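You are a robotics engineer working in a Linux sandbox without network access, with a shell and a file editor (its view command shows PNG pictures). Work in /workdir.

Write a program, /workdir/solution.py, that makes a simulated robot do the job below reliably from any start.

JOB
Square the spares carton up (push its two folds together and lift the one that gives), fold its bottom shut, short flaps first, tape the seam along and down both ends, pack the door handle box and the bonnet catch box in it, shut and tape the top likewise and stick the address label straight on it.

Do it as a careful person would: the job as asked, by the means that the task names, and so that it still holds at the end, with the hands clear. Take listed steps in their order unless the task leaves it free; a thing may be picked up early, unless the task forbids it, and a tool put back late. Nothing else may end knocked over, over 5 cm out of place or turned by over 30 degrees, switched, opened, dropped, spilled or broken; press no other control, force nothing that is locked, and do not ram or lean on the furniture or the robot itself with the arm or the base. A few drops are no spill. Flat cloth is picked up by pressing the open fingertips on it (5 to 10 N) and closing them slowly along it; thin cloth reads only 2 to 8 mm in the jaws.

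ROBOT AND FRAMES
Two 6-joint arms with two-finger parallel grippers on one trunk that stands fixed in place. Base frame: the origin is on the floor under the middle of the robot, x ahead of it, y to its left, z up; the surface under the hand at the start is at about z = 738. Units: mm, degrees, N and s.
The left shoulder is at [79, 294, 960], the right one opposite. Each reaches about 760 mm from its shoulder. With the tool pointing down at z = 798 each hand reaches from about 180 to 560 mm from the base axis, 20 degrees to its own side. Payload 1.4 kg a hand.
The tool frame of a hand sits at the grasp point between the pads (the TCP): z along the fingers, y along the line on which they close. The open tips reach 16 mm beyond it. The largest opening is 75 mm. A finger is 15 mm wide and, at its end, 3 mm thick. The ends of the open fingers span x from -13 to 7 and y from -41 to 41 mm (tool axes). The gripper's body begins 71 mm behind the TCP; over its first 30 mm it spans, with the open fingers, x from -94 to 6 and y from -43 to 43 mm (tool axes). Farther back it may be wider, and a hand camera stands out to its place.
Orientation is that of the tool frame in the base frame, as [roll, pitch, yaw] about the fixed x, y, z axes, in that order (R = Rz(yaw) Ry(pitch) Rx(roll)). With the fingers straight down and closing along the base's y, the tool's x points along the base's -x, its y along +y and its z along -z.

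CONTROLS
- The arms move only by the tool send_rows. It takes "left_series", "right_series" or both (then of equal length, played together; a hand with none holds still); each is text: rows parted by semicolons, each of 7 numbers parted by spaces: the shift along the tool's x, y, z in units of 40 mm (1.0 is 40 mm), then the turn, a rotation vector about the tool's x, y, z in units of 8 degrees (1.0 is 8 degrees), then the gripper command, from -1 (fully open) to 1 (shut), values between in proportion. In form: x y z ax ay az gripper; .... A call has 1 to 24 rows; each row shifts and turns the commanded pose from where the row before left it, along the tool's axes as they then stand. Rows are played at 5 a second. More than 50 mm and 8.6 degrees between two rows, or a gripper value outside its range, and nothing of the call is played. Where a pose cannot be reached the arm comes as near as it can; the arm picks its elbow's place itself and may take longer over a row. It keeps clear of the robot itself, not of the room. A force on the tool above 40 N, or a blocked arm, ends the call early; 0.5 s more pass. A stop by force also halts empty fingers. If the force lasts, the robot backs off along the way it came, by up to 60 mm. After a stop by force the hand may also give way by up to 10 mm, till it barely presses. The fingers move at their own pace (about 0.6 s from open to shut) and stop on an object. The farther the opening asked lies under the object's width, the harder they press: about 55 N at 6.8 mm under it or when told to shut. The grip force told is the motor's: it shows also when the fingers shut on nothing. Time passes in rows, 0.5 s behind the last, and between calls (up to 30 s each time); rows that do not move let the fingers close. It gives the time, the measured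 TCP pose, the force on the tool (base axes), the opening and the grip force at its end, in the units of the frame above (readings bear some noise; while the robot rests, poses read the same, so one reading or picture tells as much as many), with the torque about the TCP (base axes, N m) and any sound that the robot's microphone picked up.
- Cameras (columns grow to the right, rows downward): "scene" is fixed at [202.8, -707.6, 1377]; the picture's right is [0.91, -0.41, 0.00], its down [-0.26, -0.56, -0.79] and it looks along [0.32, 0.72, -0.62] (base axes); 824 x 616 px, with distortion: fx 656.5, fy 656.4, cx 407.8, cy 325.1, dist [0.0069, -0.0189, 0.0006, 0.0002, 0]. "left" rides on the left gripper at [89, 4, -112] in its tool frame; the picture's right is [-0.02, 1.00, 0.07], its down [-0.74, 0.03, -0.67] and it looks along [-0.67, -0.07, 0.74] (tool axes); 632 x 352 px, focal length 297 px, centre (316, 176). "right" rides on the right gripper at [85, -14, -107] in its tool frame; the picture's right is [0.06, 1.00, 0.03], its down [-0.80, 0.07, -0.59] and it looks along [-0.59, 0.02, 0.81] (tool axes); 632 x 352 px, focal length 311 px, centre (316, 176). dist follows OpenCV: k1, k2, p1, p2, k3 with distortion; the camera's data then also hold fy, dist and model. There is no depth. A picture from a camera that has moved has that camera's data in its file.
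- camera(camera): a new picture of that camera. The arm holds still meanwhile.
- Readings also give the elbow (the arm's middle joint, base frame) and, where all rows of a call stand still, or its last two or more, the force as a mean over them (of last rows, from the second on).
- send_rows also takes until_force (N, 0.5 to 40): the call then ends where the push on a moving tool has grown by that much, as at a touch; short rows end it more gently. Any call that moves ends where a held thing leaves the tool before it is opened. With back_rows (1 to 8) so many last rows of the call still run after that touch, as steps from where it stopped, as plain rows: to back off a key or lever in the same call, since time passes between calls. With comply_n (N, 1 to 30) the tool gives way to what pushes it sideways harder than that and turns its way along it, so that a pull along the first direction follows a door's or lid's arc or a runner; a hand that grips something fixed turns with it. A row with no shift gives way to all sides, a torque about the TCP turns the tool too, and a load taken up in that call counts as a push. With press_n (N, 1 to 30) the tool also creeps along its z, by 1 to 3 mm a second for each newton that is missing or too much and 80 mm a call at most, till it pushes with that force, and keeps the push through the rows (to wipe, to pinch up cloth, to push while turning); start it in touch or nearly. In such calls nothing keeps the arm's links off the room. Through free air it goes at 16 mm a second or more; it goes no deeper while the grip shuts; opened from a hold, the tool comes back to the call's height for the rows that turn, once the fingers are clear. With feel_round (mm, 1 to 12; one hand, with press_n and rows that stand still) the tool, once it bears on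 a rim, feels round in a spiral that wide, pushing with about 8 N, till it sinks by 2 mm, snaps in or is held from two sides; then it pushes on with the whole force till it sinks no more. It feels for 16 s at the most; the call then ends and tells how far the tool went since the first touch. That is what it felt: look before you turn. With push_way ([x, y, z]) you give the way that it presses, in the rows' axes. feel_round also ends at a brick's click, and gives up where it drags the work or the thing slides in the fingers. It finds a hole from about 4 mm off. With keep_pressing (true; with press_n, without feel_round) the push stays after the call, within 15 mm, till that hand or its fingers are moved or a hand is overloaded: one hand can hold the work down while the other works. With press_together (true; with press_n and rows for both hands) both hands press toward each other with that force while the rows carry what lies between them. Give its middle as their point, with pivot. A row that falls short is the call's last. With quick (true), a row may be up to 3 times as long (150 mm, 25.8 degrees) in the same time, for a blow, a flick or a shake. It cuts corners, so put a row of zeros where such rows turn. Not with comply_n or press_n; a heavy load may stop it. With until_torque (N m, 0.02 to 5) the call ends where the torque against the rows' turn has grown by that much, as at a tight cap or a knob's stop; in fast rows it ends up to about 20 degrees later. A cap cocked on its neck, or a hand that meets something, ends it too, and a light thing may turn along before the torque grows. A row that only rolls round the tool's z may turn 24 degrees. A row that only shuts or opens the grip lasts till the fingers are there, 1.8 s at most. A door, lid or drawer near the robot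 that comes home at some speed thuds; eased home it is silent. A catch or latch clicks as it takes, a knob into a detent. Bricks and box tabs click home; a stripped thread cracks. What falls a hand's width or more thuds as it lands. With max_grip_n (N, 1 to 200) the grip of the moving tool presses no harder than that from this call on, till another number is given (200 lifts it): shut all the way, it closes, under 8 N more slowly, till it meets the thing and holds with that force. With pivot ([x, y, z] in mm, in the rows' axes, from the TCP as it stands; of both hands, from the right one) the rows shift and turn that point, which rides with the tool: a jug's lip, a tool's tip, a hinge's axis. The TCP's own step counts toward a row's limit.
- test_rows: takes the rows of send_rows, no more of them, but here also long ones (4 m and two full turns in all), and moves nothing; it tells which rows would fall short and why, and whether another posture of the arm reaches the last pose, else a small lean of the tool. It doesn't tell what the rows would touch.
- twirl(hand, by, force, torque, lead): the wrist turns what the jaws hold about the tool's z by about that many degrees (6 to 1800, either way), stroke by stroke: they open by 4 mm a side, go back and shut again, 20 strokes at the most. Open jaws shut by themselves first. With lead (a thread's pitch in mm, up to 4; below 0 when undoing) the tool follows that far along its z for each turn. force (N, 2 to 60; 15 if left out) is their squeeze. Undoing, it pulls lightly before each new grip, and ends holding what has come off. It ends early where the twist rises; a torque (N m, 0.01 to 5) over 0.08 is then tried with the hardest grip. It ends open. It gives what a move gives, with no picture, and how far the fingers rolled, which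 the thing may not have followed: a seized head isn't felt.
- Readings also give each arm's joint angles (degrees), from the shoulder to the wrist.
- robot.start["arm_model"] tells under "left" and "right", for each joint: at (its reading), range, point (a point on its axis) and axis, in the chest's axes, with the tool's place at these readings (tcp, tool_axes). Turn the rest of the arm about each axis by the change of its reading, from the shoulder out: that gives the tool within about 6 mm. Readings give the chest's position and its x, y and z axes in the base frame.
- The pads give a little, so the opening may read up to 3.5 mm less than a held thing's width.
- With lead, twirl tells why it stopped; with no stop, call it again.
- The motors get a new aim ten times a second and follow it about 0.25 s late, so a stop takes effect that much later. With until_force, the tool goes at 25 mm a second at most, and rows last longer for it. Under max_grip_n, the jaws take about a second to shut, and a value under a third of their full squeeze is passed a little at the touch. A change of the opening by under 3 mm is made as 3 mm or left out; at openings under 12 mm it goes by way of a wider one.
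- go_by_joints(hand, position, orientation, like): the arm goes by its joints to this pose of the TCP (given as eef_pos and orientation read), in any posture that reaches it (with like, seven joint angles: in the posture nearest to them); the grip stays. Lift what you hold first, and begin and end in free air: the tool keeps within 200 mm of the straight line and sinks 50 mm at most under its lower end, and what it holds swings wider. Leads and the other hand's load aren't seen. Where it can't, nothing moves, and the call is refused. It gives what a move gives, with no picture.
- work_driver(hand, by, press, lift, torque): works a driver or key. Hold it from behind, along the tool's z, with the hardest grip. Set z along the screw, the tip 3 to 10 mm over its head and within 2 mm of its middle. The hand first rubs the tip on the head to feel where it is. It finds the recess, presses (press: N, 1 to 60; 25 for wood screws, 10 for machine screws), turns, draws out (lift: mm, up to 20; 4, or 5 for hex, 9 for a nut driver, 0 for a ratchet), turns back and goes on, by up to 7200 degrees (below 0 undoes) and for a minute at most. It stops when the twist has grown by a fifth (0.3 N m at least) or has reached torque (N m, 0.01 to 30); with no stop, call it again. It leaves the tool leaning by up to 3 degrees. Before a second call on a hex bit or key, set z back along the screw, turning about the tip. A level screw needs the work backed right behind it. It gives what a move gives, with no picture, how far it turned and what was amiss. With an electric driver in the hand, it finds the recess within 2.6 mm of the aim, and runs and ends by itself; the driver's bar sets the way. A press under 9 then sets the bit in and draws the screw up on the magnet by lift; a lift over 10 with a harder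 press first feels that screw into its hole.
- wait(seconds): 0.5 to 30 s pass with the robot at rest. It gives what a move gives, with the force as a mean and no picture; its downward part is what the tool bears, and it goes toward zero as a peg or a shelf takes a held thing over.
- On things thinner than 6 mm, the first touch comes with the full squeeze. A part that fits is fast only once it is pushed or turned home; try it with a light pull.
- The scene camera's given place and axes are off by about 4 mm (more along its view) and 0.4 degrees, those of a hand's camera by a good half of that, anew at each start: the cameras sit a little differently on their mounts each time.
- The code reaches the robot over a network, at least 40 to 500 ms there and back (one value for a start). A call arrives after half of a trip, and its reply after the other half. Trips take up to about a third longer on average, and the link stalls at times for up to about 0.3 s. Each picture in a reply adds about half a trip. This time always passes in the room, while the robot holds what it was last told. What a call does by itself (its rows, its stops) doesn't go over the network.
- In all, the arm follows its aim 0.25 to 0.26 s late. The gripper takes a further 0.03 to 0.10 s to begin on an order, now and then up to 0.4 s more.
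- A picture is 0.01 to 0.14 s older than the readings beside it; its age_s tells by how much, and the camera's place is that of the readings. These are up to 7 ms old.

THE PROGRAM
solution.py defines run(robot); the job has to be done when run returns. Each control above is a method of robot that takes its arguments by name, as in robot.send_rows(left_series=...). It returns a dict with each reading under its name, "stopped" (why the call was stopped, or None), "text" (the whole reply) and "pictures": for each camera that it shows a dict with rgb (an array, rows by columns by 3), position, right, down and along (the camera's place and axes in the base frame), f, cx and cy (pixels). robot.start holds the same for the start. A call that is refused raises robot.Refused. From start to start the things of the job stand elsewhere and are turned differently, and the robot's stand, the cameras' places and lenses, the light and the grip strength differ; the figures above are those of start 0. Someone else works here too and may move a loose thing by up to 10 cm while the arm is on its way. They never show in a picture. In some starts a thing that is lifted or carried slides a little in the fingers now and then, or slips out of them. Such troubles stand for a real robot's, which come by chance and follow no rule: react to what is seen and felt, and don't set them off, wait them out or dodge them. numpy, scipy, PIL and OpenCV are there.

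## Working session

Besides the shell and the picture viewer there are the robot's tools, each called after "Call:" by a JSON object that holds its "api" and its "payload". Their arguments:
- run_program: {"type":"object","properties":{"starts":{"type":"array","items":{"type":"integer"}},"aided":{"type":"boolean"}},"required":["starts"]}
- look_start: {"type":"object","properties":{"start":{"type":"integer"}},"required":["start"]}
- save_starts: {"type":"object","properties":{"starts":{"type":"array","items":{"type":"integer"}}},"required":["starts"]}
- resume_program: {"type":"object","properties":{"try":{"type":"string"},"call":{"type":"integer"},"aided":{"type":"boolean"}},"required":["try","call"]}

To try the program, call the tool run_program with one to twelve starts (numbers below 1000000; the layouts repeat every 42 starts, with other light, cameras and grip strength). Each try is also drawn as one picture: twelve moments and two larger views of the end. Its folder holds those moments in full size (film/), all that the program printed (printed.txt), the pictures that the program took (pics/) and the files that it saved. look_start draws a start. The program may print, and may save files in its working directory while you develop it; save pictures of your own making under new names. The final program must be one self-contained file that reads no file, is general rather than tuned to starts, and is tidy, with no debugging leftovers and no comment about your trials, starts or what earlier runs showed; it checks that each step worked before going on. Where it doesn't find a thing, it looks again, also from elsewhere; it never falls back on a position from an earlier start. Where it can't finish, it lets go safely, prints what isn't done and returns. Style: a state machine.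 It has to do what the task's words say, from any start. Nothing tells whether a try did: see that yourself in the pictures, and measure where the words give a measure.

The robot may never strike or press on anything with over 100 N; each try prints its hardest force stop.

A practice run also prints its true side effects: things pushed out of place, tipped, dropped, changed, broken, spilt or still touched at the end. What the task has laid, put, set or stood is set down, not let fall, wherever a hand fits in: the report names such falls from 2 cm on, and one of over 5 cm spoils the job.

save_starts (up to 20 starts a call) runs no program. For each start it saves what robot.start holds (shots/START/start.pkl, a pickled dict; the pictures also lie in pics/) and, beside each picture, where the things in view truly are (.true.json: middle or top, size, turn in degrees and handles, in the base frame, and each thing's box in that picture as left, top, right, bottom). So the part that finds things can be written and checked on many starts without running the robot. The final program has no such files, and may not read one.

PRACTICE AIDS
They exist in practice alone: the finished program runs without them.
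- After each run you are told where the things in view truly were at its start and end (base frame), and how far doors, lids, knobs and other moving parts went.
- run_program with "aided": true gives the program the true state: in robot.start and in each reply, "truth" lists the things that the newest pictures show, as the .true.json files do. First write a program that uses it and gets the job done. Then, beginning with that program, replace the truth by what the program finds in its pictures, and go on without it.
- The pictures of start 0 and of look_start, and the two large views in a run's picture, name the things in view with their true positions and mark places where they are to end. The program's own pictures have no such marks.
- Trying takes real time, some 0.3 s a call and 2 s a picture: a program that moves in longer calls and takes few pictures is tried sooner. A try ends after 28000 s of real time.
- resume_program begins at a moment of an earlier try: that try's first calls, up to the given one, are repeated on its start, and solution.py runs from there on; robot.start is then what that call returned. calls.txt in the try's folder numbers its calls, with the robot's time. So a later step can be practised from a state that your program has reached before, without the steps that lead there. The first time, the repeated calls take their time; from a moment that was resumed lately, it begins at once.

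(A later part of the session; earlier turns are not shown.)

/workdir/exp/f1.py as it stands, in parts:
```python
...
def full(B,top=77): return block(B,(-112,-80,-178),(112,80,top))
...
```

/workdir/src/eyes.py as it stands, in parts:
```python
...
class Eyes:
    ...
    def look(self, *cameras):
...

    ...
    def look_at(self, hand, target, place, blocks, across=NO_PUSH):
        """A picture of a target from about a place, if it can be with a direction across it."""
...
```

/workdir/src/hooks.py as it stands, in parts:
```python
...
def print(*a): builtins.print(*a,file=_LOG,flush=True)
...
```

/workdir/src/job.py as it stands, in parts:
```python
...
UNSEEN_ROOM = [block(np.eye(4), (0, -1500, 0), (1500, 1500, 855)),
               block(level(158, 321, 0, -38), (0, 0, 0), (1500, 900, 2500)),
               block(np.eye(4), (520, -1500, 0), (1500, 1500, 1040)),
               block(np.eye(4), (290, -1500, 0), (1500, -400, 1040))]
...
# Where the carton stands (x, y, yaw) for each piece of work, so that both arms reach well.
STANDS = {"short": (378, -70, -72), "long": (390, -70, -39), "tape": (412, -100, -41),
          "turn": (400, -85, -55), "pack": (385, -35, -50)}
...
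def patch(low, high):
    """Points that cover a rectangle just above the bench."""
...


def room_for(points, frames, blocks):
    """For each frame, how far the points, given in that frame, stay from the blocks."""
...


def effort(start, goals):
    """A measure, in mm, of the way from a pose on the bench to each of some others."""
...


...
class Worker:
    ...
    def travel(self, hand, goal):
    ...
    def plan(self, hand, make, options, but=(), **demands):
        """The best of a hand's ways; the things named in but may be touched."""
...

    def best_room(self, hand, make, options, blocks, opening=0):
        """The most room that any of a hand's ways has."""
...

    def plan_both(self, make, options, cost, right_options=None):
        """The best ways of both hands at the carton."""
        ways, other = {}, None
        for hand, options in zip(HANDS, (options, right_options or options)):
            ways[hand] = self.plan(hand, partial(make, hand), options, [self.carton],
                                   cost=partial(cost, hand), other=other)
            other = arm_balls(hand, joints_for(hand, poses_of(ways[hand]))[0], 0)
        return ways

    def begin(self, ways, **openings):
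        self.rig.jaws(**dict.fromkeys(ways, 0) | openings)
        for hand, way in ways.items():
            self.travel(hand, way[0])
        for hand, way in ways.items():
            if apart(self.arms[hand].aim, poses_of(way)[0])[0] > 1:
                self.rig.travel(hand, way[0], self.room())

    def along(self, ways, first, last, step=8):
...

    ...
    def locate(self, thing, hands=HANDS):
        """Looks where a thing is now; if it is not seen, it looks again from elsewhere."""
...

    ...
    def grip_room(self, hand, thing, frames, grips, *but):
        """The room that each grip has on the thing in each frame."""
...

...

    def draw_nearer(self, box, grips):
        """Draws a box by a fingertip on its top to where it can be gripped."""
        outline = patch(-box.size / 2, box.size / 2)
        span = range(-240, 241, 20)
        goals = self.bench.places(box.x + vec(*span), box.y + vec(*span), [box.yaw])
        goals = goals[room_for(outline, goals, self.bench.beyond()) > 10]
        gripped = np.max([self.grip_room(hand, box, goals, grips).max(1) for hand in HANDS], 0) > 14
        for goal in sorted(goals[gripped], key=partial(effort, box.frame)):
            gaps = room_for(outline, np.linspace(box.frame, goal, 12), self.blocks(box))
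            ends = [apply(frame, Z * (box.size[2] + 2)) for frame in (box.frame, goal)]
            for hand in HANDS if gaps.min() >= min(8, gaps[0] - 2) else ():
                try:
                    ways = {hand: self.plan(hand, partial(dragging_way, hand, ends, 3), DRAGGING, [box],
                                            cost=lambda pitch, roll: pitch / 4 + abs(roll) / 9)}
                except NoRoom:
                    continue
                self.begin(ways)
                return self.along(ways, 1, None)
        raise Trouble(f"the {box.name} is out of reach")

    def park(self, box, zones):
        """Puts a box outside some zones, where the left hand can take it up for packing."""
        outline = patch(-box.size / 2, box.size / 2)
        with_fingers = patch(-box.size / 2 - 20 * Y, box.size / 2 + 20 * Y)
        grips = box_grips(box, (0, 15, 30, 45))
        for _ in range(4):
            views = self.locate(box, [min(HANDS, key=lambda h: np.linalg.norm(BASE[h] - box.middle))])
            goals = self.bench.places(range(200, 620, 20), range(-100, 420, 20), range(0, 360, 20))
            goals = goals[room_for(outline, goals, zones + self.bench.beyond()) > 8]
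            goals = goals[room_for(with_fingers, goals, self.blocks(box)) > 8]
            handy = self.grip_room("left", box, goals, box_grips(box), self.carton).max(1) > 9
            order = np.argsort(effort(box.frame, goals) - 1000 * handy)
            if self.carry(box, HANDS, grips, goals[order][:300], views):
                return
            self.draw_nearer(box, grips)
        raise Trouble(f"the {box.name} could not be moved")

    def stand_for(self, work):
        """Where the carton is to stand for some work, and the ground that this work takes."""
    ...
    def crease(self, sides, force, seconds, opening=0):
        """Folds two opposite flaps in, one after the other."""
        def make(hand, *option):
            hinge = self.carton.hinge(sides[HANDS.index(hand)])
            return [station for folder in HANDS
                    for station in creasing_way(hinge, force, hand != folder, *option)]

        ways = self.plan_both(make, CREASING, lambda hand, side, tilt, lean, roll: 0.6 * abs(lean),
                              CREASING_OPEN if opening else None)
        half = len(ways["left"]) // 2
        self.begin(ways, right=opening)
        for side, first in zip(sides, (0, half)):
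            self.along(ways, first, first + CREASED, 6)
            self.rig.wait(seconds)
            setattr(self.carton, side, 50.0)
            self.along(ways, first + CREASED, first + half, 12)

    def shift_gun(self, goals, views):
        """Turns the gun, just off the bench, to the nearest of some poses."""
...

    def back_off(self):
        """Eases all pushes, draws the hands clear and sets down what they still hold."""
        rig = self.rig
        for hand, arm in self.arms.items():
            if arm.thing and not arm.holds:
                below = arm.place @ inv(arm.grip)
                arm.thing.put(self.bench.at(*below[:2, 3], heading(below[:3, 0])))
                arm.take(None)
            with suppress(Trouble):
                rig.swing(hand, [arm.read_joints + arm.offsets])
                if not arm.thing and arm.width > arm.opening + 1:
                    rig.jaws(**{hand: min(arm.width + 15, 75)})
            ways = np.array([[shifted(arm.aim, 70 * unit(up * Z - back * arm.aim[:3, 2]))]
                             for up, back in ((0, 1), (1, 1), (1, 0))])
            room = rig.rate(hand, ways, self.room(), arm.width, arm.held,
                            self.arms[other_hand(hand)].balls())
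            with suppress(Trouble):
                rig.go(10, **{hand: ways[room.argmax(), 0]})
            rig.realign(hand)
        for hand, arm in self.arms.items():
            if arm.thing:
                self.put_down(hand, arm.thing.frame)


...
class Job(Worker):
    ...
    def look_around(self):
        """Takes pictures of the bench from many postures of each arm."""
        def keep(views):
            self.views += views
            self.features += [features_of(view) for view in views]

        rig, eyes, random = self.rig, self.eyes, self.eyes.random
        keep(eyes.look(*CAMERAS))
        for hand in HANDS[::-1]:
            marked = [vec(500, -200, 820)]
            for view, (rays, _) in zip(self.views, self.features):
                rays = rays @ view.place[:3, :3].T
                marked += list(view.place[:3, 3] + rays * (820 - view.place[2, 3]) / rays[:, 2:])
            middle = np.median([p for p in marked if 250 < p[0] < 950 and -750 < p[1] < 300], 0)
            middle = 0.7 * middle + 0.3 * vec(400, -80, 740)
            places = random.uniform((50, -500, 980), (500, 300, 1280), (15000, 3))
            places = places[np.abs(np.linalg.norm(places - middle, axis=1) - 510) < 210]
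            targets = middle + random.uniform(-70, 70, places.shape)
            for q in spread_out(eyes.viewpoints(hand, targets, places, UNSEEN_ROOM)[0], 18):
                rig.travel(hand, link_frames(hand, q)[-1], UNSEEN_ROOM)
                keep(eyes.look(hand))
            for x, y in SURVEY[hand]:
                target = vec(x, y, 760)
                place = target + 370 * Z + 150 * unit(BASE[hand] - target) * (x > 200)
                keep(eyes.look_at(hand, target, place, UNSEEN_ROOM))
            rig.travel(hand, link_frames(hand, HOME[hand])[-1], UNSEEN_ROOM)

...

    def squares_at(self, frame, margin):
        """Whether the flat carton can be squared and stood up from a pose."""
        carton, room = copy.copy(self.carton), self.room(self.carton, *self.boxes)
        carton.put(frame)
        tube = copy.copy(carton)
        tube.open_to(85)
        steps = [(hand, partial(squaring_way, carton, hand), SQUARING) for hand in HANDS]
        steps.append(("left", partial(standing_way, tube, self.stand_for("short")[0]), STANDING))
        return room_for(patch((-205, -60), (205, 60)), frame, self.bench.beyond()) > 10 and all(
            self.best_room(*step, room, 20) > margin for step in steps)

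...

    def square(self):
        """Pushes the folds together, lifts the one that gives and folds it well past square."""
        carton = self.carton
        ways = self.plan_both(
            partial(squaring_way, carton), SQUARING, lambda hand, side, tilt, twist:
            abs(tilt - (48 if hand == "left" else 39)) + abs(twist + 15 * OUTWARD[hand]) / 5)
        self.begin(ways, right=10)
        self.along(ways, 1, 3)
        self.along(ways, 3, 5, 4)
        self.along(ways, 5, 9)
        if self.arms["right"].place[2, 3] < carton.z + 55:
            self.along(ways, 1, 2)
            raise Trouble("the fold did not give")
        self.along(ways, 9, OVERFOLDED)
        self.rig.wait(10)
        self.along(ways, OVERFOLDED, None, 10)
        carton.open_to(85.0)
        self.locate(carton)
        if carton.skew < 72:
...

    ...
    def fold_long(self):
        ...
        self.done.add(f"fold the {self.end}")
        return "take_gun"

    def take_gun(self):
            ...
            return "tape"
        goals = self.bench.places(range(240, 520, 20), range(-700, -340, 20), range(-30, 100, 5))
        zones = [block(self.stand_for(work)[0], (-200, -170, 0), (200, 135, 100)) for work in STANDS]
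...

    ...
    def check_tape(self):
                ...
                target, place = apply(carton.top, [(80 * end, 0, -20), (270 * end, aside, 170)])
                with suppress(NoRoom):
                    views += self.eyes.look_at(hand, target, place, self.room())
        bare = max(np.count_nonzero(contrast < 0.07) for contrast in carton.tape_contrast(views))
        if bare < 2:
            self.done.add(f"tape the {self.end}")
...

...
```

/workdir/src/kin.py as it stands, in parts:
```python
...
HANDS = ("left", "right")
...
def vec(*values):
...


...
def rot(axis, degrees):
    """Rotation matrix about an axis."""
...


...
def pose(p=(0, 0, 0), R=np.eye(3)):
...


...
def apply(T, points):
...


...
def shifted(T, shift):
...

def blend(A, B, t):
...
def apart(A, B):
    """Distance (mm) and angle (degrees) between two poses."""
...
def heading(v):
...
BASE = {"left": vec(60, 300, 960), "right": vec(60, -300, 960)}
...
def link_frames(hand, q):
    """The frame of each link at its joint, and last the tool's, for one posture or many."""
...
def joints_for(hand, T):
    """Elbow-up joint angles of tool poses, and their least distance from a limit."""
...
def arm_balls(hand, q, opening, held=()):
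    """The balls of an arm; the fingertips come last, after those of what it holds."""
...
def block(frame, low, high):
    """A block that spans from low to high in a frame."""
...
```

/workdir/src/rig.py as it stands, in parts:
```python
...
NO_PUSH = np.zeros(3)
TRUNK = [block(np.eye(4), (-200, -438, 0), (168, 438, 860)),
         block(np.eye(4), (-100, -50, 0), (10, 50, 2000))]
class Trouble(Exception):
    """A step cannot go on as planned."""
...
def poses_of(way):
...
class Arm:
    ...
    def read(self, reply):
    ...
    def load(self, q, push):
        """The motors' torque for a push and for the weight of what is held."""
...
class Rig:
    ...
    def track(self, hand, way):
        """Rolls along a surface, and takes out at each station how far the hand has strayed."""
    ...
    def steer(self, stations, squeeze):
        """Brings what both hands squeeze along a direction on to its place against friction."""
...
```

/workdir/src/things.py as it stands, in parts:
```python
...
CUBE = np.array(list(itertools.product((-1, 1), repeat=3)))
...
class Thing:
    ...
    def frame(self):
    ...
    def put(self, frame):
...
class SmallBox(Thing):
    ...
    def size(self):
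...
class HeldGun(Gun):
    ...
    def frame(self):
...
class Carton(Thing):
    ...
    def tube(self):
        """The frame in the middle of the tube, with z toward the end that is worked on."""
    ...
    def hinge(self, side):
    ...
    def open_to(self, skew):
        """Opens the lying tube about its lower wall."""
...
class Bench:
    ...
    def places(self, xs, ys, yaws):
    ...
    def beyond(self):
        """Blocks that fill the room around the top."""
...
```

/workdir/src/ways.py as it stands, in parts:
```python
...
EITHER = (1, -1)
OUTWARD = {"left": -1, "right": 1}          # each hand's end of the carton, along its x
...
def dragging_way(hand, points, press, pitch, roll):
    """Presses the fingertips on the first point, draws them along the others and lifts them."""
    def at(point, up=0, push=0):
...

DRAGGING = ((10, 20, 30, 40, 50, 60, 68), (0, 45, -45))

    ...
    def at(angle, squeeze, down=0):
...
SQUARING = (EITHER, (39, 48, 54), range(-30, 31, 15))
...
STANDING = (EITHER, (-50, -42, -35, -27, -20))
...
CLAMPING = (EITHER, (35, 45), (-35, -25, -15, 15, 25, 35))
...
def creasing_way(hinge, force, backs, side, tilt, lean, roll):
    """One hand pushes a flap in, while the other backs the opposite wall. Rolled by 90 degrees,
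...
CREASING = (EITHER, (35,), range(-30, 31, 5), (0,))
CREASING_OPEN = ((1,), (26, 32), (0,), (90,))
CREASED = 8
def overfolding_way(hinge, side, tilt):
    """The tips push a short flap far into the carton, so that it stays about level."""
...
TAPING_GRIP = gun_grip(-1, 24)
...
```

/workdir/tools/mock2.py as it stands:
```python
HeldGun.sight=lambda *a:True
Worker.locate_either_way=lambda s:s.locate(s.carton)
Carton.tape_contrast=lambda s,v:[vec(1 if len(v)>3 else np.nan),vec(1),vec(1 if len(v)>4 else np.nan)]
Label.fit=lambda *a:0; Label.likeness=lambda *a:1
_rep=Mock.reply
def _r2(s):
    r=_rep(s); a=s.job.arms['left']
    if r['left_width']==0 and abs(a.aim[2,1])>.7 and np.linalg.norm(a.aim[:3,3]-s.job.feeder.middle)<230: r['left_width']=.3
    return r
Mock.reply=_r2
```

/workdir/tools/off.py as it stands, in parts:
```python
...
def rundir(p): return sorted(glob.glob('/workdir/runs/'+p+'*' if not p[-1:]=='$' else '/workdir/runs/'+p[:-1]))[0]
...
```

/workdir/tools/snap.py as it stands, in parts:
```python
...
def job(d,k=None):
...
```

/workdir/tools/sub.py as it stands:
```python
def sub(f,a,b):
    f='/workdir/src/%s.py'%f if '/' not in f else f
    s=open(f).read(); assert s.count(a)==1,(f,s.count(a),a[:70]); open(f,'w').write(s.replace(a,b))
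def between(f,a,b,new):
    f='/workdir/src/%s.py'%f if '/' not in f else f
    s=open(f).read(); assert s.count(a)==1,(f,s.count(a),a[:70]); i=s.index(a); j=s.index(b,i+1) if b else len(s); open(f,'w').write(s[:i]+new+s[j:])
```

```bash
cd /workdir && cat > /tmp/a.py <<'E'
exec(open('/workdir/tools/snap.py').read())
J=job('061_start5',10)
blocks=J.bench.blocks()
def ev(x,y,yaw,lower):
    c=copy.copy(J.carton); c.skew=90; c.lower=lower; c.put(J.bench.at(x,y,yaw))
    def make(hand,*o): return [s for folder in HANDS for s in creasing_way(c.hinge(hand),5.5,hand!=folder,*o)]
    r=[J.best_room('right',partial(make,'right'),((1,),(26,),(0,),(90,)),blocks), J.best_room('left',partial(make,'left'),(EITHER,(35,),(0,),(0,)),blocks), J.best_room('left',partial(make,'left'),(EITHER,(26,32),(0,),(90,-90)),blocks)]
    r+=[J.best_room(h,lambda *o: overfolding_way(c.hinge(h),*o),(EITHER,(16,)),blocks) for h in HANDS]
    r+=[J.best_room(h,partial(sliding_way,c,J.stand_for('long')[0],h),CLAMPING,blocks) for h in HANDS]
    return np.round(r,0)
for st in ((378,-70,-72),(378,-70,-77),(378,-70,-82),(378,-70,-87),(410,-110,-72),(410,-110,-77),(410,-110,-82),(410,-110,-87),(380,-190,-82),(360,-40,-82)):
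    print(st,ev(*st,0),ev(*st,90))
E
python3 /tmp/a.py
```

```text
(378, -70, -72) [ 3. 48. 43. 37. 10. 34. 25.] [19. 44. 51. 49. 25. 33. 37.]
(378, -70, -77) [ 8. 44. 40. 36. 15. 29. 25.] [23. 50. 52. 51. 30. 30. 36.]
(378, -70, -82) [12. 39. 37. 34. 20. 29. 25.] [22. 55. 53. 49. 35. 30. 31.]
(378, -70, -87) [16. 34. 33. 32. 24. 28. 25.] [16. 50. 49. 48. 40. 27. 26.]
(410, -110, -72) [-5. 48. 40. 31.  2. 34. 25.] [11. 56. 56. 46. 17. 30. 37.]
(410, -110, -77) [ 1. 44. 37. 30.  7. 29. 25.] [16. 59. 53. 44. 22. 30. 37.]
(410, -110, -82) [ 6. 39. 34. 28. 12. 29. 25.] [21. 54. 50. 43. 28. 27. 37.]
(410, -110, -87) [10. 33. 30. 26. 17. 24. 25.] [24. 48. 46. 41. 33. 27. 34.]
(380, -190, -82) [ 1. 41. 33. 19.  5. 29. 25.] [16. 56. 49. 37. 20. 30. 37.]
(360, -40, -82) [16. 38. 36. 36. 24. 29. 25.] [16. 50. 48. 46. 40. 30. 26.]
```

```bash
cd /workdir && python3 - <<'E'
exec(open('/workdir/tools/sub.py').read())
sub('job','"short": (378, -70, -72)','"short": (378, -70, -82)')
sub('ways','CREASING_OPEN = ((1,), (26, 32), (0,), (90,))','CREASING_OPEN = ((1,), (32, 26, 20), (0, 3, -3), (90,))')
E
cat tools/mock.py; ls v/*.pkl
```

```text
"""python3 tools/mock.py STARTS [v] [s=STOP] : plans the whole job with perfect perception and an ideal robot"""
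import sys,traceback
exec(open('/workdir/tools/layouts.py').read())
for _n in ('ways','job'): exec(compile(open('/workdir/src/%s.py'%_n).read(),'/workdir/src/%s.py'%_n,'exec'))
class Mock:
    Refused=KeyError
    def __init__(s,k): s.start=pickle.load(open(f'/workdir/shots/{k}/start.pkl','rb')); s.t=0; s.calls=0; s.pics=0
    def reply(s):
        r=dict(stopped=None,text='',heard='rip snap'); s.calls+=1
        for h,a in s.job.arms.items():
            q=a.joints; T=link_frames(h,q-droop(h,q))[-1]; r[h+'_eef_pos']=T[:3,3]; r[h+'_orientation']=Rotation.from_matrix(T[:3,:3]).as_euler('xyz',degrees=True)
            w=a.opening; j=s.job; r[h+'_force']=np.zeros(3)
            for t in (j.gun,*j.boxes):
                if j.leaflet and (a.thing is t or (t in j.things() and gaps_to_blocks((a.aim[:3,3],0),t.blocks())<0)): w=max(w,t.girth-1)
            if w==0 and j.leaflet and gaps_to_blocks((a.aim[:3,3],0),j.carton.blocks())<25: w=3
            r[h+'_width']=w
        return r
    def send_rows(s,**k): s.t+=0.7+0.2*max(v.count(';')+1 for n,v in k.items() if 'series' in n); return s.reply()
    def wait(s,seconds): s.t+=seconds+.2; return s.reply()
def _look(self,*c): self.rig.wait(.5); self.rig.robot.pics+=len(c); return list(c)
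Eyes.look=_look; Worker.find_in=lambda *a,**k:True
if os.path.exists('/workdir/tools/mock2.py'): exec(open('/workdir/tools/mock2.py').read())
def make(k):
    m=Mock(k%42); j=m.job=Job(m); j.come_home(); f='/workdir/v/survey%d.pkl'%(k%42)
    if os.path.exists(f):
        S=pickle.load(open(f,'rb')); j.leaflet=object.__new__(Leaflet); j.bench=object.__new__(Bench)
        for t,v in zip((j.carton,j.gun,j.feeder,j.leaflet,j.bench,*j.boxes),(S['carton'],S['gun'],S['feeder'],S['leaflet'],S['bench'],*S['boxes'])): vars(t).update({a:b for a,b in v.items() if a[:2]!='__'})
    else:
        A=layout(k%42); j.bench=A['bench']; j.carton=A['carton']; j.boxes=[A['door'],A['bonnet']]; j.feeder=A.get('feeder') or Feeder(); j.gun=A.get('gun') or Gun(); j.leaflet=A.get('leaflet') or object.__new__(Leaflet)
        for n,t,p in (('feeder',j.feeder,(360,-150,0,-100)),('gun',j.gun,(260,-910,0,-10)),('leaflet',j.leaflet,(560,-500,0,-92))):
            if n not in A: t.put(j.bench.frame@level(*p))
    j.gun_place=j.gun.frame
    return m,j
def keep_surveys():
    for d in sorted(glob.glob('/workdir/runs/*/log.pkl')):
        if int(d.split('/')[-2][:3])<49: continue
        f='/workdir/v/survey%d.pkl'%(int(d.split('start')[1].split('/')[0].split('_')[0])%42)
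        if not os.path.exists(f):
            S=pickle.load(open(d,'rb'))['snaps']
            if len(S)>2 and S[0][0]=='come_home' and S[2][0]=='lay_out': pickle.dump(S[2][2],open(f,'wb'))
if __name__=='__main__' and len(sys.argv)>1:
    keep_surveys(); A=dict((a+'=').split('=')[:2] for a in sys.argv[2:])
    if 'v' in A:
        _c=Rig.choose
        def ch(self,h,mk,o,b,cost=None,**k):
            r=_c(self,h,mk,o,b,*([cost] if cost else []),**k); print('   choose',h,r if np.ndim(r[0])==0 else '',self.rate(h,np.array([poses_of(mk(*r))]),b,**k)); return r
        Rig.choose=ch
    for k in eval('['+sys.argv[1]+']'):
        m,j=make(k); state='lay_out'; t0=time.time(); seq=[]
        try:
            while state and hasattr(j,state) and state!=A.get('s') and len(seq)<40:
                if 'v' in A: print(state,round(m.t))
                seq.append(state); state=j.step(state)
            print(k,'ok',state,'t%.0f calls %d pics %d cpu %.0f'%(m.t,m.calls,m.pics,time.time()-t0),'lay_outs',seq.count('lay_out'))
        except Exception as e:
            print(k,'FAIL',state,len(seq),repr(e)[:70],' '.join('%s:%d'%(f.name,f.lineno) for f in traceback.extract_tb(e.__traceback__)[2:6]))
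v/bench.pkl
v/survey0.pkl
v/survey12.pkl
v/survey13.pkl
v/survey3.pkl
```

```bash
cd /workdir && cat > tools/plan.py <<'E'
def plan_view(J,extra=(),S=0.38):
    im=np.full((int(1150*S),int(1500*S),3),255,np.uint8)
    def px(p): return np.int32(np.c_[(550-p[:,1])*S,(1100-p[:,0])*S])
    def poly(b,c):
        f,h=b; cv2.polylines(im,[cv2.convexHull(px(apply(f,CUBE*h)))],True,c,1)
    poly(block(J.bench.frame,(0,-1100,0),(800,0,1)),(0,0,0)); poly(TRUNK[0],(150,150,150))
    for t,c in ((J.carton,(0,100,200)),(J.gun,(200,0,0)),(J.feeder,(0,0,0)),(J.leaflet,(0,150,0)),(J.boxes[0],(0,0,255)),(J.boxes[1],(255,100,0))):
        for b in t.blocks(): poly(b,c)
    for b in extra: poly(b,(255,0,255))
    for h in HANDS: cv2.circle(im,tuple(px(BASE[h][None])[0]),4,(0,0,0),-1)
    return im
E
cat > /tmp/a.py <<'E'
import sys; sys.argv=sys.argv[:1]
exec(open('/workdir/tools/mock.py').read()); exec(open('/workdir/tools/plan.py').read())
cv2.imwrite('/workdir/v/a.png',np.hstack([plan_view(make(k)[1]) for k in (3,12)]))
E
python3 /tmp/a.py
```

```text
(no output)
```

View /workdir/v/a.png

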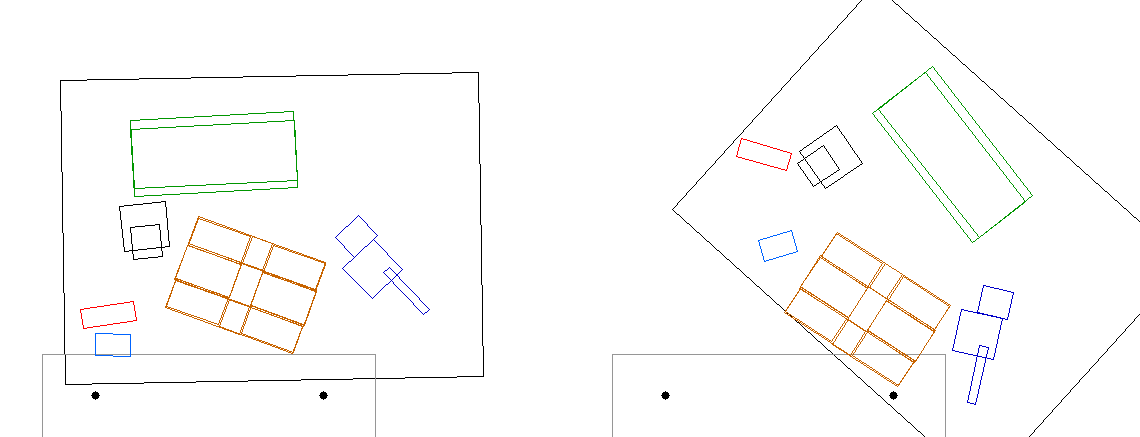

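```bash
cd /workdir && cat > /tmp/a.py <<'E'
import sys; sys.argv=sys.argv[:1]
exec(open('/workdir/tools/mock.py').read())
m,J=make(3)
def rooms(J,frame):
    carton, room = copy.copy(J.carton), J.room(J.carton, *J.boxes)
    carton.put(frame); tube = copy.copy(carton); tube.open_to(85)
    steps = [(hand, partial(squaring_way, carton, hand), SQUARING) for hand in HANDS]
    steps.append(("left", partial(standing_way, tube, J.stand_for("short")[0]), STANDING))
    return [round(J.best_room(*s,room,20)) for s in steps]+[round(room_for(patch((-182, -127), (182, 127)),frame,J.blocks(J.carton,*J.boxes)))]
print(rooms(J,J.carton.frame))
for x in (360,380,420):
  for y in (-60,-90,-120,-150):
    print(x,y,[rooms(J,J.bench.at(x,y,yaw)) for yaw in (-110,-100,-90,-80)])
m,J=make(12)
c=J.carton
for hand in HANDS:
  for u in (-95,-50,0,50,95):
    for w in (0,60):
      p=apply(c.frame,(u,w,13))
      print(hand,u,w,p.round(),round(J.best_room(hand,partial(dragging_way,hand,[p,p+(80,60,0)],4),DRAGGING,J.room(c))),round(J.best_room(hand,partial(dragging_way,hand,[p,p+(80,60,0)],4),((-20,-10,0),(0,45,-45,90,-90)),J.room(c))))
E
python3 /tmp/a.py
```

```text
[-5, 0, -2, 43]
360 -60 [[-9, 18, -5, 7], [-5, 11, -2, 1], [-24, 8, 8, -15], [-13, 4, 4, -16]]
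360 -90 [[-12, -1, -2, 37], [-15, -4, 3, 28], [-4, -4, 12, 13], [5, -5, 7, -2]]
360 -120 [[-6, -9, 3, 29], [-13, -9, 9, 23], [2, -10, 13, 33], [15, -7, 5, 22]]
360 -150 [[-18, -18, 8, 8], [-11, -18, 12, 1], [7, -8, 19, 9], [20, -6, 4, 18]]
380 -60 [[-8, 11, -1, 9], [-7, 5, -2, -2], [-7, 4, 7, -15], [-13, -3, 12, -20]]
380 -90 [[-18, -3, 1, 24], [-10, -8, 4, 21], [-18, -9, 12, 12], [9, -9, 13, -6]]
380 -120 [[-15, -7, 5, 25], [-6, -9, 9, 12], [-13, -8, 13, 32], [24, -6, 17, 24]]
380 -150 [[-9, -15, 10, 3], [-8, -5, 12, -12], [-5, -12, 19, 8], [24, -12, 23, 23]]
420 -60 [[-9, 16, 7, -5], [-14, -1, 2, -5], [-10, -5, 8, -13], [-13, -3, 12, -20]]
420 -90 [[-8, -6, 9, -1], [-9, -9, 7, 14], [-7, -7, 12, 12], [-4, -6, 19, -2]]
420 -120 [[-24, -9, 11, 0], [-6, -8, 12, 19], [-11, -6, 14, 33], [4, -9, 25, 28]]
420 -150 [[-24, -20, 15, -18], [-17, -7, 14, -6], [-7, -13, 21, 9], [9, -8, 32, 19]]
left -95 0 [ 338. -154.  749.] 44 -8
left -95 60 [ 388. -187.  749.] 34 -61
left -50 0 [ 313. -192.  749.] 53 -27
left -50 60 [ 364. -224.  749.] 43 -79
left 0 0 [ 286. -233.  749.] 36 -53
left 0 60 [ 336. -266.  749.] 31 -103
left 50 0 [ 259. -275.  749.] 15 -82
left 50 60 [ 309. -308.  749.] 24 -130
left 95 0 [ 234. -313.  749.] -1 -110
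left 95 60 [ 284. -346.  749.] 13 -156
right -95 0 [ 338. -154.  749.] 36 36
right -95 60 [ 388. -187.  749.] 48 33
right -50 0 [ 313. -192.  749.] 38 38
right -50 60 [ 364. -224.  749.] 50 37
right 0 0 [ 286. -233.  749.] 28 39
right 0 60 [ 336. -266.  749.] 39 43
right 50 0 [ 259. -275.  749.] -10 38
right 50 60 [ 309. -308.  749.] 31 43
right 95 0 [ 234. -313.  749.] -15 32
right 95 60 [ 284. -346.  749.] 19 38
```

```bash
cd /workdir && grep -n "lay_out" runs/061_start5/out.txt | head; sed -n 1,40p runs/061_start5/out.txt | cut -c1-170; cat > /tmp/a.py <<'E'
exec(open('/workdir/tools/snap.py').read())
L=pickle.load(open(rundir('061_start5')+'/log.pkl','rb'))
print([(i,s[0],s[1]) for i,s in enumerate(L['snaps'])][:10])
E
python3 /tmp/a.py; cat src/hooks2.py
```

```text
8:4 lay_out t298 cpu52
14:5 lay_out t379 cpu64
17:6 lay_out t416 cpu68
20:7 lay_out t452 cpu71
0 come_home t0 cpu0
1 survey t4 cpu0
survey: the right hand finds no free way
2 recover t67 cpu6
3 survey t75 cpu6
  gauge [-13.5   3.9  -7.6] [ 0.1 -0.1  0.8] worst [3.1 4.4 0.7]
  bench [231.5 346.8 732.4] 7 cart (518 -239 -66) tape (555 -489 25) addr (548 138 -60) leaf (794 -62 -86) door (369 78 174) bonn (317 224 84)
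4 lay_out t298 cpu52
  see door h #67 (367 76 176) err [-1 -4 -1] 1.3  0.44
  see door h #68 (370 77 175) err [ 1 -2 -1] -0.3  0.43
  see door h #68 (370 77 174) err [ 1 -3 -1] -0.5  0.43
  see carton #71 (517 -239 -65) err [-4 -2 -1] -0.6 skew 2/2 rblf 0/-0 0/0 0/0 0/0 0.97
  see carton #74 (435 -219 -78) err [-3  0  0] -0.9 skew 2/2 rblf 0/-0 0/0 0/0 0/0 0.98
5 lay_out t379 cpu64
  see carton #77 (434 -220 -78) err [-4  0  0] -0.5 skew 2/2 rblf 0/-0 0/0 0/0 0/0 0.98
  see carton #80 (421 -217 -82) err [-4  0  0] -0.5 skew 2/2 rblf 0/-0 0/0 0/0 0/0 0.98
6 lay_out t416 cpu68
  see carton #83 (421 -217 -82) err [-4  0  0] -0.4 skew 2/2 rblf 0/-0 0/0 0/0 0/0 0.98
  see carton #86 (414 -216 -86) err [-4  0  0] -0.3 skew 2/2 rblf 0/-0 0/0 0/0 0/0 0.99
7 lay_out t452 cpu71
  see carton #89 (414 -215 -86) err [-4  1  0] -0.5 skew 2/2 rblf 0/-0 0/0 0/0 0/0 0.99
8 square t461 cpu72
  see carton #92 (410 -130 -87) err [-1  1  0] -0.8 skew 91/92 rblf 0/-0 -3/0 0/0 0/0 0.96
9 stand_up t522 cpu75
  see carton #95 (403 -82 -56) err [1 1 0] -0.5 skew 89/89 rblf -3/-0 -3/-4 0/0 0/0 0.94
  see carton #95 (447 -55 -56) err [ 45  29 -48] -0.0 skew 89/89 rblf 6/-0 -15/-4 -9/0 -3/0 0.88
10 fold_short t567 cpu82
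  see carton #98 (379 -70 -72) err [2 0 0] -0.7 skew 86/87 rblf 0/-0 -3/-4 0/0 0/0 0.95
  see carton #101 (366 -78 -41) err [0 2 1] -0.6 skew 73/72 rblf -3/1 -3/-5 9/5 0/-1 0.94
fold_short: a short flap did not fold
11 recover t640 cpu89
  see carton #104 (366 -80 -41) err [0 0 1] -0.6 skew 73/72 rblf -3/1 -6/-5 6/5 0/-1 0.94
  see carton #104 (383 -56 -51) err [ 16  24 -48] -10.1 skew 93/72 rblf -12/1 -18/-5 3/5 24/-1 0.85
12 fold_short t663 cpu96
  see carton #107 (380 -69 -73) err [1 1 0] -0.4 skew 87/87 rblf 0/1 -6/-5 6/5 0/-1 0.94
  see carton #110 (360 -76 -42) err [0 1 1] -0.8 skew 72/71 rblf -3/2 -6/-5 9/6 0/-1 0.95
fold_short: a short flap did not fold
13 recover t742 cpu103
  see carton #113 (359 -77 -42) err [-1  1  1] -0.9 skew 71/71 rblf 0/2 -6/-5 9/6 0/-1 0.95
  see carton #113 (376 -54 -52) err [ 16  24 -48] -11.1 skew 94/71 rblf 108/2 -18/-5 3/6 24/-1 0.85
[(0, 'come_home', 0.0), (1, 'survey', 4.4), (2, 'recover', 67.1), (3, 'survey', 74.8), (4, 'lay_out', 298.2), (5, 'lay_out', 379.2), (6, 'lay_out', 416.1), (7, 'lay_out', 452.2), (8, 'square', 460.8), (9, 'stand_up', 521.6)]
_T0=_time.process_time()
def _truth_of(t):
    """true frame of a thing (moved into the calibrated frame once the gauge is known)"""
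    T=_R.truth; n={'tape gun':'blue tape gun','address label':'label feeder','carton':'spares carton'}.get(t.name,t.name); G=getattr(_J,'gauge',np.eye(4)); extra=''
    if t.name=='carton':
        T={k.replace('spares carton ',''):v for k,v in T.items() if v['clock']>=_R.last['clock']-12}
        wall=[n for n in ('left wall','right wall','back wall') if n in T][0]
        w=-unit(T[wall]['axis']); th=T[wall]['now'] if wall!='back wall' else 180-T[wall]['now']
        u=sum(sg*unit(T[n]['axis']) for n,sg in (('back bottom flap',1),('back top flap',-1),('front bottom flap',-1),('front top flap',1)) if n in T)
        R=axes(np.cross(u,w),u); d=R@vec(cos(th),0,sin(th))*75; a=R[:,0]*105
        c=np.mean([vec(*T[n]['pivot'])-o for n,o in (('left wall',-a+d),('right wall',a-d),('back wall',a+d)) if n in T],0); up=w[2]>.5
        fl=[T.get(s+(' top' if up else ' bottom')+' flap',{}).get('now',np.nan) for s in (('right','front','left','back') if up else SIDES)]
        extra='skew %.0f/%.0f rblf '%(t.skew,180-th if up else th)+' '.join('%.0f/%.0f'%(getattr(t,s),a) for s,a in zip(SIDES,fl))+(' TILT %.0f'%np.degrees(np.arccos(w[2])) if .1<abs(w[2])<.997 else '')
        return G@pose(c,rot(Z,heading(u))),t.middle,extra
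    return G@level(*T[n]['centre'][:2],T[n]['foot_top_z'][0],T[n]['yaw']),t.frame[:3,3],'tilt %s'%T[n]['tilt'] if T[n]['tilt'] else ''
def _cmp(t,tag=''):
    try: F,p,x=_truth_of(t); e='err %s %.1f %s'%((p-F[:3,3]).round().astype(int),wrap(t.yaw-heading(F[:3,0]),180),x)
    except Exception as ex: e='skew %.0f rblf %s'%(t.skew,[int(getattr(t,s)) for s in SIDES]) if t.name=='carton' else ''
    print('  see',t.name[:6],'#%d'%_R.pics,'(%.0f %.0f %.0f)'%(t.x,t.y,t.yaw),e,tag)
def _wrap(cls,name,after):
    f=getattr(cls,name)
    def g(self,*a,**k): r=f(self,*a,**k); after(self,r,*a,**k); return r
    setattr(cls,name,g)
_wrap(Thing,'follow',lambda t,r,views,*a:_cmp(t,'%.2f'%t.likeness(t.clearest(views,2))+('' if r else ' NOT FOUND')))
def _gauge(j,r):
    if _R.truth:
        A=np.array([t.frame[:3,3] for t in (j.carton,j.gun,j.feeder,*j.boxes)]); A[0]=j.carton.middle
        _R.truth={k:dict(v,clock=1e9) for k,v in _R.truth.items()}; B=np.array([_truth_of(t)[0][:3,3] for t in (j.carton,j.gun,j.feeder,*j.boxes)]); up=np.array([[0,0,150]])
        R=Rotation.align_vectors(np.r_[A-A.mean(0),up],np.r_[B-B.mean(0),up])[0].as_matrix(); j.gauge=pose(A.mean(0)-R@B.mean(0),R); print('  gauge',A.mean(0)-B.mean(0),to_rotvec(R),'worst',np.abs(apply(j.gauge,B)-A).max(0))
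        _R.truth={k:dict(v,clock=0) for k,v in _R.truth.items()}
    print('  bench',j.bench.frame[:3,3],round(heading(j.bench.frame[:3,0])),*['%s (%.0f %.0f %.0f)'%(t.name[:4],t.x,t.y,t.yaw) for t in j.things()])
_wrap(Job,'survey',_gauge)
_VERB=False
def _fol(rig,r,*a,**ways):
    if _VERB:
        C=_J.carton.top if _J.at_state in('tape','label') else _J.carton.frame; print('    t%.0f'%_R.last['clock'],*[x for h in ways for x in (h[0],apply(inv(C)@rig.arms[h].place,rig.arms[h].point).round().astype(int),'lag',(rig.arms[h].lag@C[:3,:3]).round().astype(int),'w%.0f'%rig.arms[h].width)],' '.join('%s%.0f'%(''.join(w[0] for w in n.split()[2:4]),t['now']) for n,t in sorted(_R.truth.items()) if abs(t.get('now',0))>2 and abs(t['now']-90)>3.5 and t['clock']==_R.last['clock'] and 'k wall' not in n and 'ht wall' not in n and not (_J.carton.lower and 'bottom' in n)))
_wrap(Rig,'follow',_fol)
_wrap(Rig,'choose',lambda s,r,h,*a,**k:_VERB and print('    choose',h,r if np.ndim(r[0])==0 else ''))
_step=Job.step; _STOP=None
def _st(self,state):
    global _FIRST
    if _RESUME and state=='come_home': state=self.at_state
    self.at_state=state
    if self.leaflet: self.rig.wait(0.5)
    _SNAPS.append((state,_R.last['clock'],pickle.loads(pickle.dumps(_freeze(self))))); print('%d %s t%.0f cpu%.0f'%(len(_SNAPS)-1,state,_R.last['clock'],_time.process_time()-_T0))
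    if (state==_STOP and len(_SNAPS)>1) or not hasattr(self,state) or sum(s[0]=='recover' for s in _SNAPS)>_MAXREC: return None
    return _step(self,state)
Job.step=_st
_wrap(HeldGun,'sight',lambda h,r,b:print('  sight #%d slid %.0f swung %.1f support %.0f'%(_R.pics,h.slid,h.swung,h.support([b])[0])))
_TC=[None]
def _tc(c,r,v): _TC[0]=r
_wrap(Carton,'tape_contrast',_tc)
_ct=Job.check_tape
def _ct2(self):
    try: return _ct(self)
    finally: _TC[0] and print('  tape #%d'%_R.pics,(100*_TC[0][0]).round(),'top min %.0f nan %d'%(100*np.nanmin(_TC[0][1]),np.isnan(_TC[0][1]).sum()),(100*_TC[0][2]).round())
Job.check_tape=_ct2
def _lf(l,r,views): F=inv(_J.carton.top)@l.frame; print('  label #%d at'%_R.pics,F[:2,3].round(),'yaw %.1f like %.2f'%(heading(F[:3,0]),l.likeness(views)))
_wrap(Label,'fit',_lf)
```

```bash
cd /workdir && python3 - <<'E'
exec(open('/workdir/tools/sub.py').read())
sub('job','''                rig.travel(hand, link_frames(hand, q)[-1], UNSEEN_ROOM)
                keep(eyes.look(hand))
''','''                with suppress(NoRoom):
                    rig.travel(hand, link_frames(hand, q)[-1], UNSEEN_ROOM)
                    keep(eyes.look(hand))
''')
sub('job','''                keep(eyes.look_at(hand, target, place, UNSEEN_ROOM))
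''','''                with suppress(NoRoom):
                    keep(eyes.look_at(hand, target, place, UNSEEN_ROOM))
''')
sub('ways','DRAGGING = ((10, 20, 30, 40, 50, 60, 68), (0, 45, -45))','DRAGGING = ((-10, 0, 10, 20, 30, 40, 50, 60, 68), (0, 45, -45))')
between('job','''    def draw_nearer(self''','''    def park(self''','''    def drag(self, tracks, press):
        """Draws something by fingertips that press on it, each along its track."""
        ways = self.plan_both(lambda hand, *option: dragging_way(hand, tracks[hand], press, *option),
                              dict.fromkeys(tracks, DRAGGING),
                              lambda hand, pitch, roll: abs(pitch - 10) / 4 + abs(roll) / 9, self.things_dragged)
        self.begin(ways)
        self.along(ways, 1, -2)
        self.rig.steer({hand: way[-3] for hand, way in ways.items()}, NO_PUSH)
        self.along(ways, -2, None)

    def draw_nearer(self, box, grips):
        """Draws a box by a fingertip on its top to where it can be gripped."""
        outline = patch(-box.size / 2, box.size / 2)
        span = range(-240, 241, 20)
        goals = self.bench.places(box.x + vec(*span), box.y + vec(*span), [box.yaw])
        goals = goals[room_for(outline, goals, self.bench.beyond()) > 10]
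        gripped = np.max([self.grip_room(hand, box, goals, grips).max(1) for hand in HANDS], 0) > 14
        for goal in sorted(goals[gripped], key=partial(effort, box.frame)):
            gaps = room_for(outline, np.linspace(box.frame, goal, 12), self.blocks(box))
            ends = [apply(frame, Z * (box.size[2] + 2)) for frame in (box.frame, goal)]
            for hand in HANDS if gaps.min() >= min(8, gaps[0] - 2) else ():
                with suppress(NoRoom):
                    return self.drag(box, {hand: ends}, 3)
        raise Trouble(f"the {box.name} is out of reach")

''')
between('job','''    def drag(self''','''    def draw_nearer''','''    def drag(self, thing, tracks, press):
        """Draws a thing by fingertips that press on it, each along its track."""
        ways = self.plan_both(lambda hand, *option: dragging_way(hand, tracks[hand], press, *option),
                              dict.fromkeys(tracks, DRAGGING),
                              lambda hand, pitch, roll: abs(pitch - 10) / 4 + abs(roll) / 9, thing)
        self.begin(ways)
        self.along(ways, 1, -2)
        self.rig.steer({hand: way[-3] for hand, way in ways.items()}, NO_PUSH)
        self.along(ways, -2, None)

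''')
between('job','''    def plan_both(self''','''    def begin(''','''    def plan_both(self, make, options, cost, thing=None):
        """The best ways of the hands at the carton or another thing; the options may differ by hand."""
        ways, other = {}, None
        options = options if isinstance(options, dict) else dict.fromkeys(HANDS, options)
        for hand in options:
            ways[hand] = self.plan(hand, partial(make, hand), options[hand], [thing or self.carton],
                                   cost=partial(cost, hand), other=other)
            other = arm_balls(hand, joints_for(hand, poses_of(ways[hand]))[0], 0)
        return ways

''')
sub('job','''        ways = self.plan_both(make, CREASING, lambda hand, side, tilt, lean, roll: 0.6 * abs(lean),
                              CREASING_OPEN if opening else None)
''','''        ways = self.plan_both(make, {"left": CREASING, "right": CREASING_OPEN if opening else CREASING},
                              lambda hand, side, tilt, lean, roll: 0.6 * abs(lean))
''')
between('job','''    def squares_at(self''','''    def square(self''','''    def squares_at(self, frame, margin, movable):
        """Whether the flat carton can be squared and stood up from a pose."""
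        carton, room = copy.copy(self.carton), self.room(self.carton, *movable)
        carton.put(frame)
        tube = copy.copy(carton)
        tube.open_to(85)
        steps = [(hand, partial(squaring_way, carton, hand), SQUARING) for hand in HANDS]
        steps.append(("left", partial(standing_way, tube, self.stand_for("short")[0]), STANDING))
        return room_for(patch((-205, -60), (205, 60)), frame, self.bench.beyond()) > 10 and all(
            self.best_room(*step, room, 20) > margin for step in steps)

    def path_to_square(self, movable, margin):
        """The poses by which the flat carton comes to where it can be squared, if there are any."""
        start, fixed = self.carton.frame, self.blocks(self.carton, *movable)
        if self.squares_at(start, margin - 9, movable):
            return [start]
        goals = self.bench.places(range(380, 500, 20), range(-330, -80, 30), range(-110, -79, 10))
        for goal, bow in itertools.product(sorted(goals, key=partial(effort, start)), (0, 40, 80)):
            aside = -bow * self.bench.frame[:3, 0]
            path = [shifted(blend(start, goal, t), aside * min(1, 5 * t, 5 - 5 * t))
                    for t in np.linspace(0, 1, 16)]
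            gaps = room_for(patch((-182, -127), (182, 127)), np.array(path), fixed)
            if gaps.min() >= min(10, gaps[0] - 3) and self.squares_at(goal, margin, movable):
                return path
        return None

    def lay_out(self):
        """Clears the work place and draws the flat carton to where both hands reach."""
        carton = self.carton
        for margin, movable in itertools.product((18, 10), (self.boxes, [*self.boxes, self.gun])):
            if path := self.path_to_square(movable, margin):
                break
        else:
            raise Trouble("there is no room to square the carton")
        zones = [block(frame, (-182, -127, 0), (182, 127, 100)) for frame in path[1:]]
        if self.gun in movable:
            self.lay_gun_ready(self.locate(self.gun, ["right"]),
                               zones + [block(path[-1], (0, -110, 0), (315, 110, 100))])
        zones += [block(path[-1], (-240, -30, 0), (240, 30, 100))]
        zones += [self.stand_for(work)[1] for work in STANDS]
        for box in sorted(self.boxes, key=lambda box: box.x):
            if room_for(patch(-box.size / 2, box.size / 2), box.frame, zones) < 0:
                self.park(box, zones)
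        self.locate(carton)
        if effort(path[0], carton.frame) > 20:
            return "lay_out"
        if len(path) == 1:
            return "square"
        path = [frame for frame in path if apart(frame, path[0])[1] < 55]
        spread = rot(Z, -heading(path[len(path) // 2][:3, 0])) @ Y * 95
        self.drag(carton, {hand: [apply(frame, 13 * Z - OUTWARD[hand] * spread) for frame in path]
                           for hand in HANDS}, 4)
        carton.put(path[-1])
        self.locate(carton)
        return "lay_out"

''')
between('job','''        goals = self.bench.places(range(240, 520, 20)''','''        return "take_gun"''','''        self.lay_gun_ready(views, [])
''')
sub('job','''    def back_off(self):''','''    def lay_gun_ready(self, views, zones):
        """Lays the gun clear of the work and of some zones, where it can be taken up for taping."""
        zones = zones + [block(self.stand_for(work)[0], (-200, -170, 0), (200, 135, 100)) for work in STANDS]
        goals = self.bench.places(range(240, 520, 20), range(-700, -340, 20), range(-30, 100, 5))
        goals = goals[room_for(patch((-100, -63), (154, 62)), goals, zones + self.bench.beyond()) > 0]
        self.shift_gun(goals[self.grip_room("right", self.gun, goals, TAPING_GRIP[None])[:, 0] > 12], views)

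    def back_off(self):''')
E
time python3 tools/mock.py 3,12,5 s=fold_long
```

```text
3 ok fold_long t226 calls 99 pics 23 cpu 12 lay_outs 2
12 ok fold_long t215 calls 99 pics 23 cpu 6 lay_outs 2
5 ok fold_long t227 calls 100 pics 23 cpu 10 lay_outs 2
real	0m27.839s
user	0m27.665s
sys	0m0.304s
```

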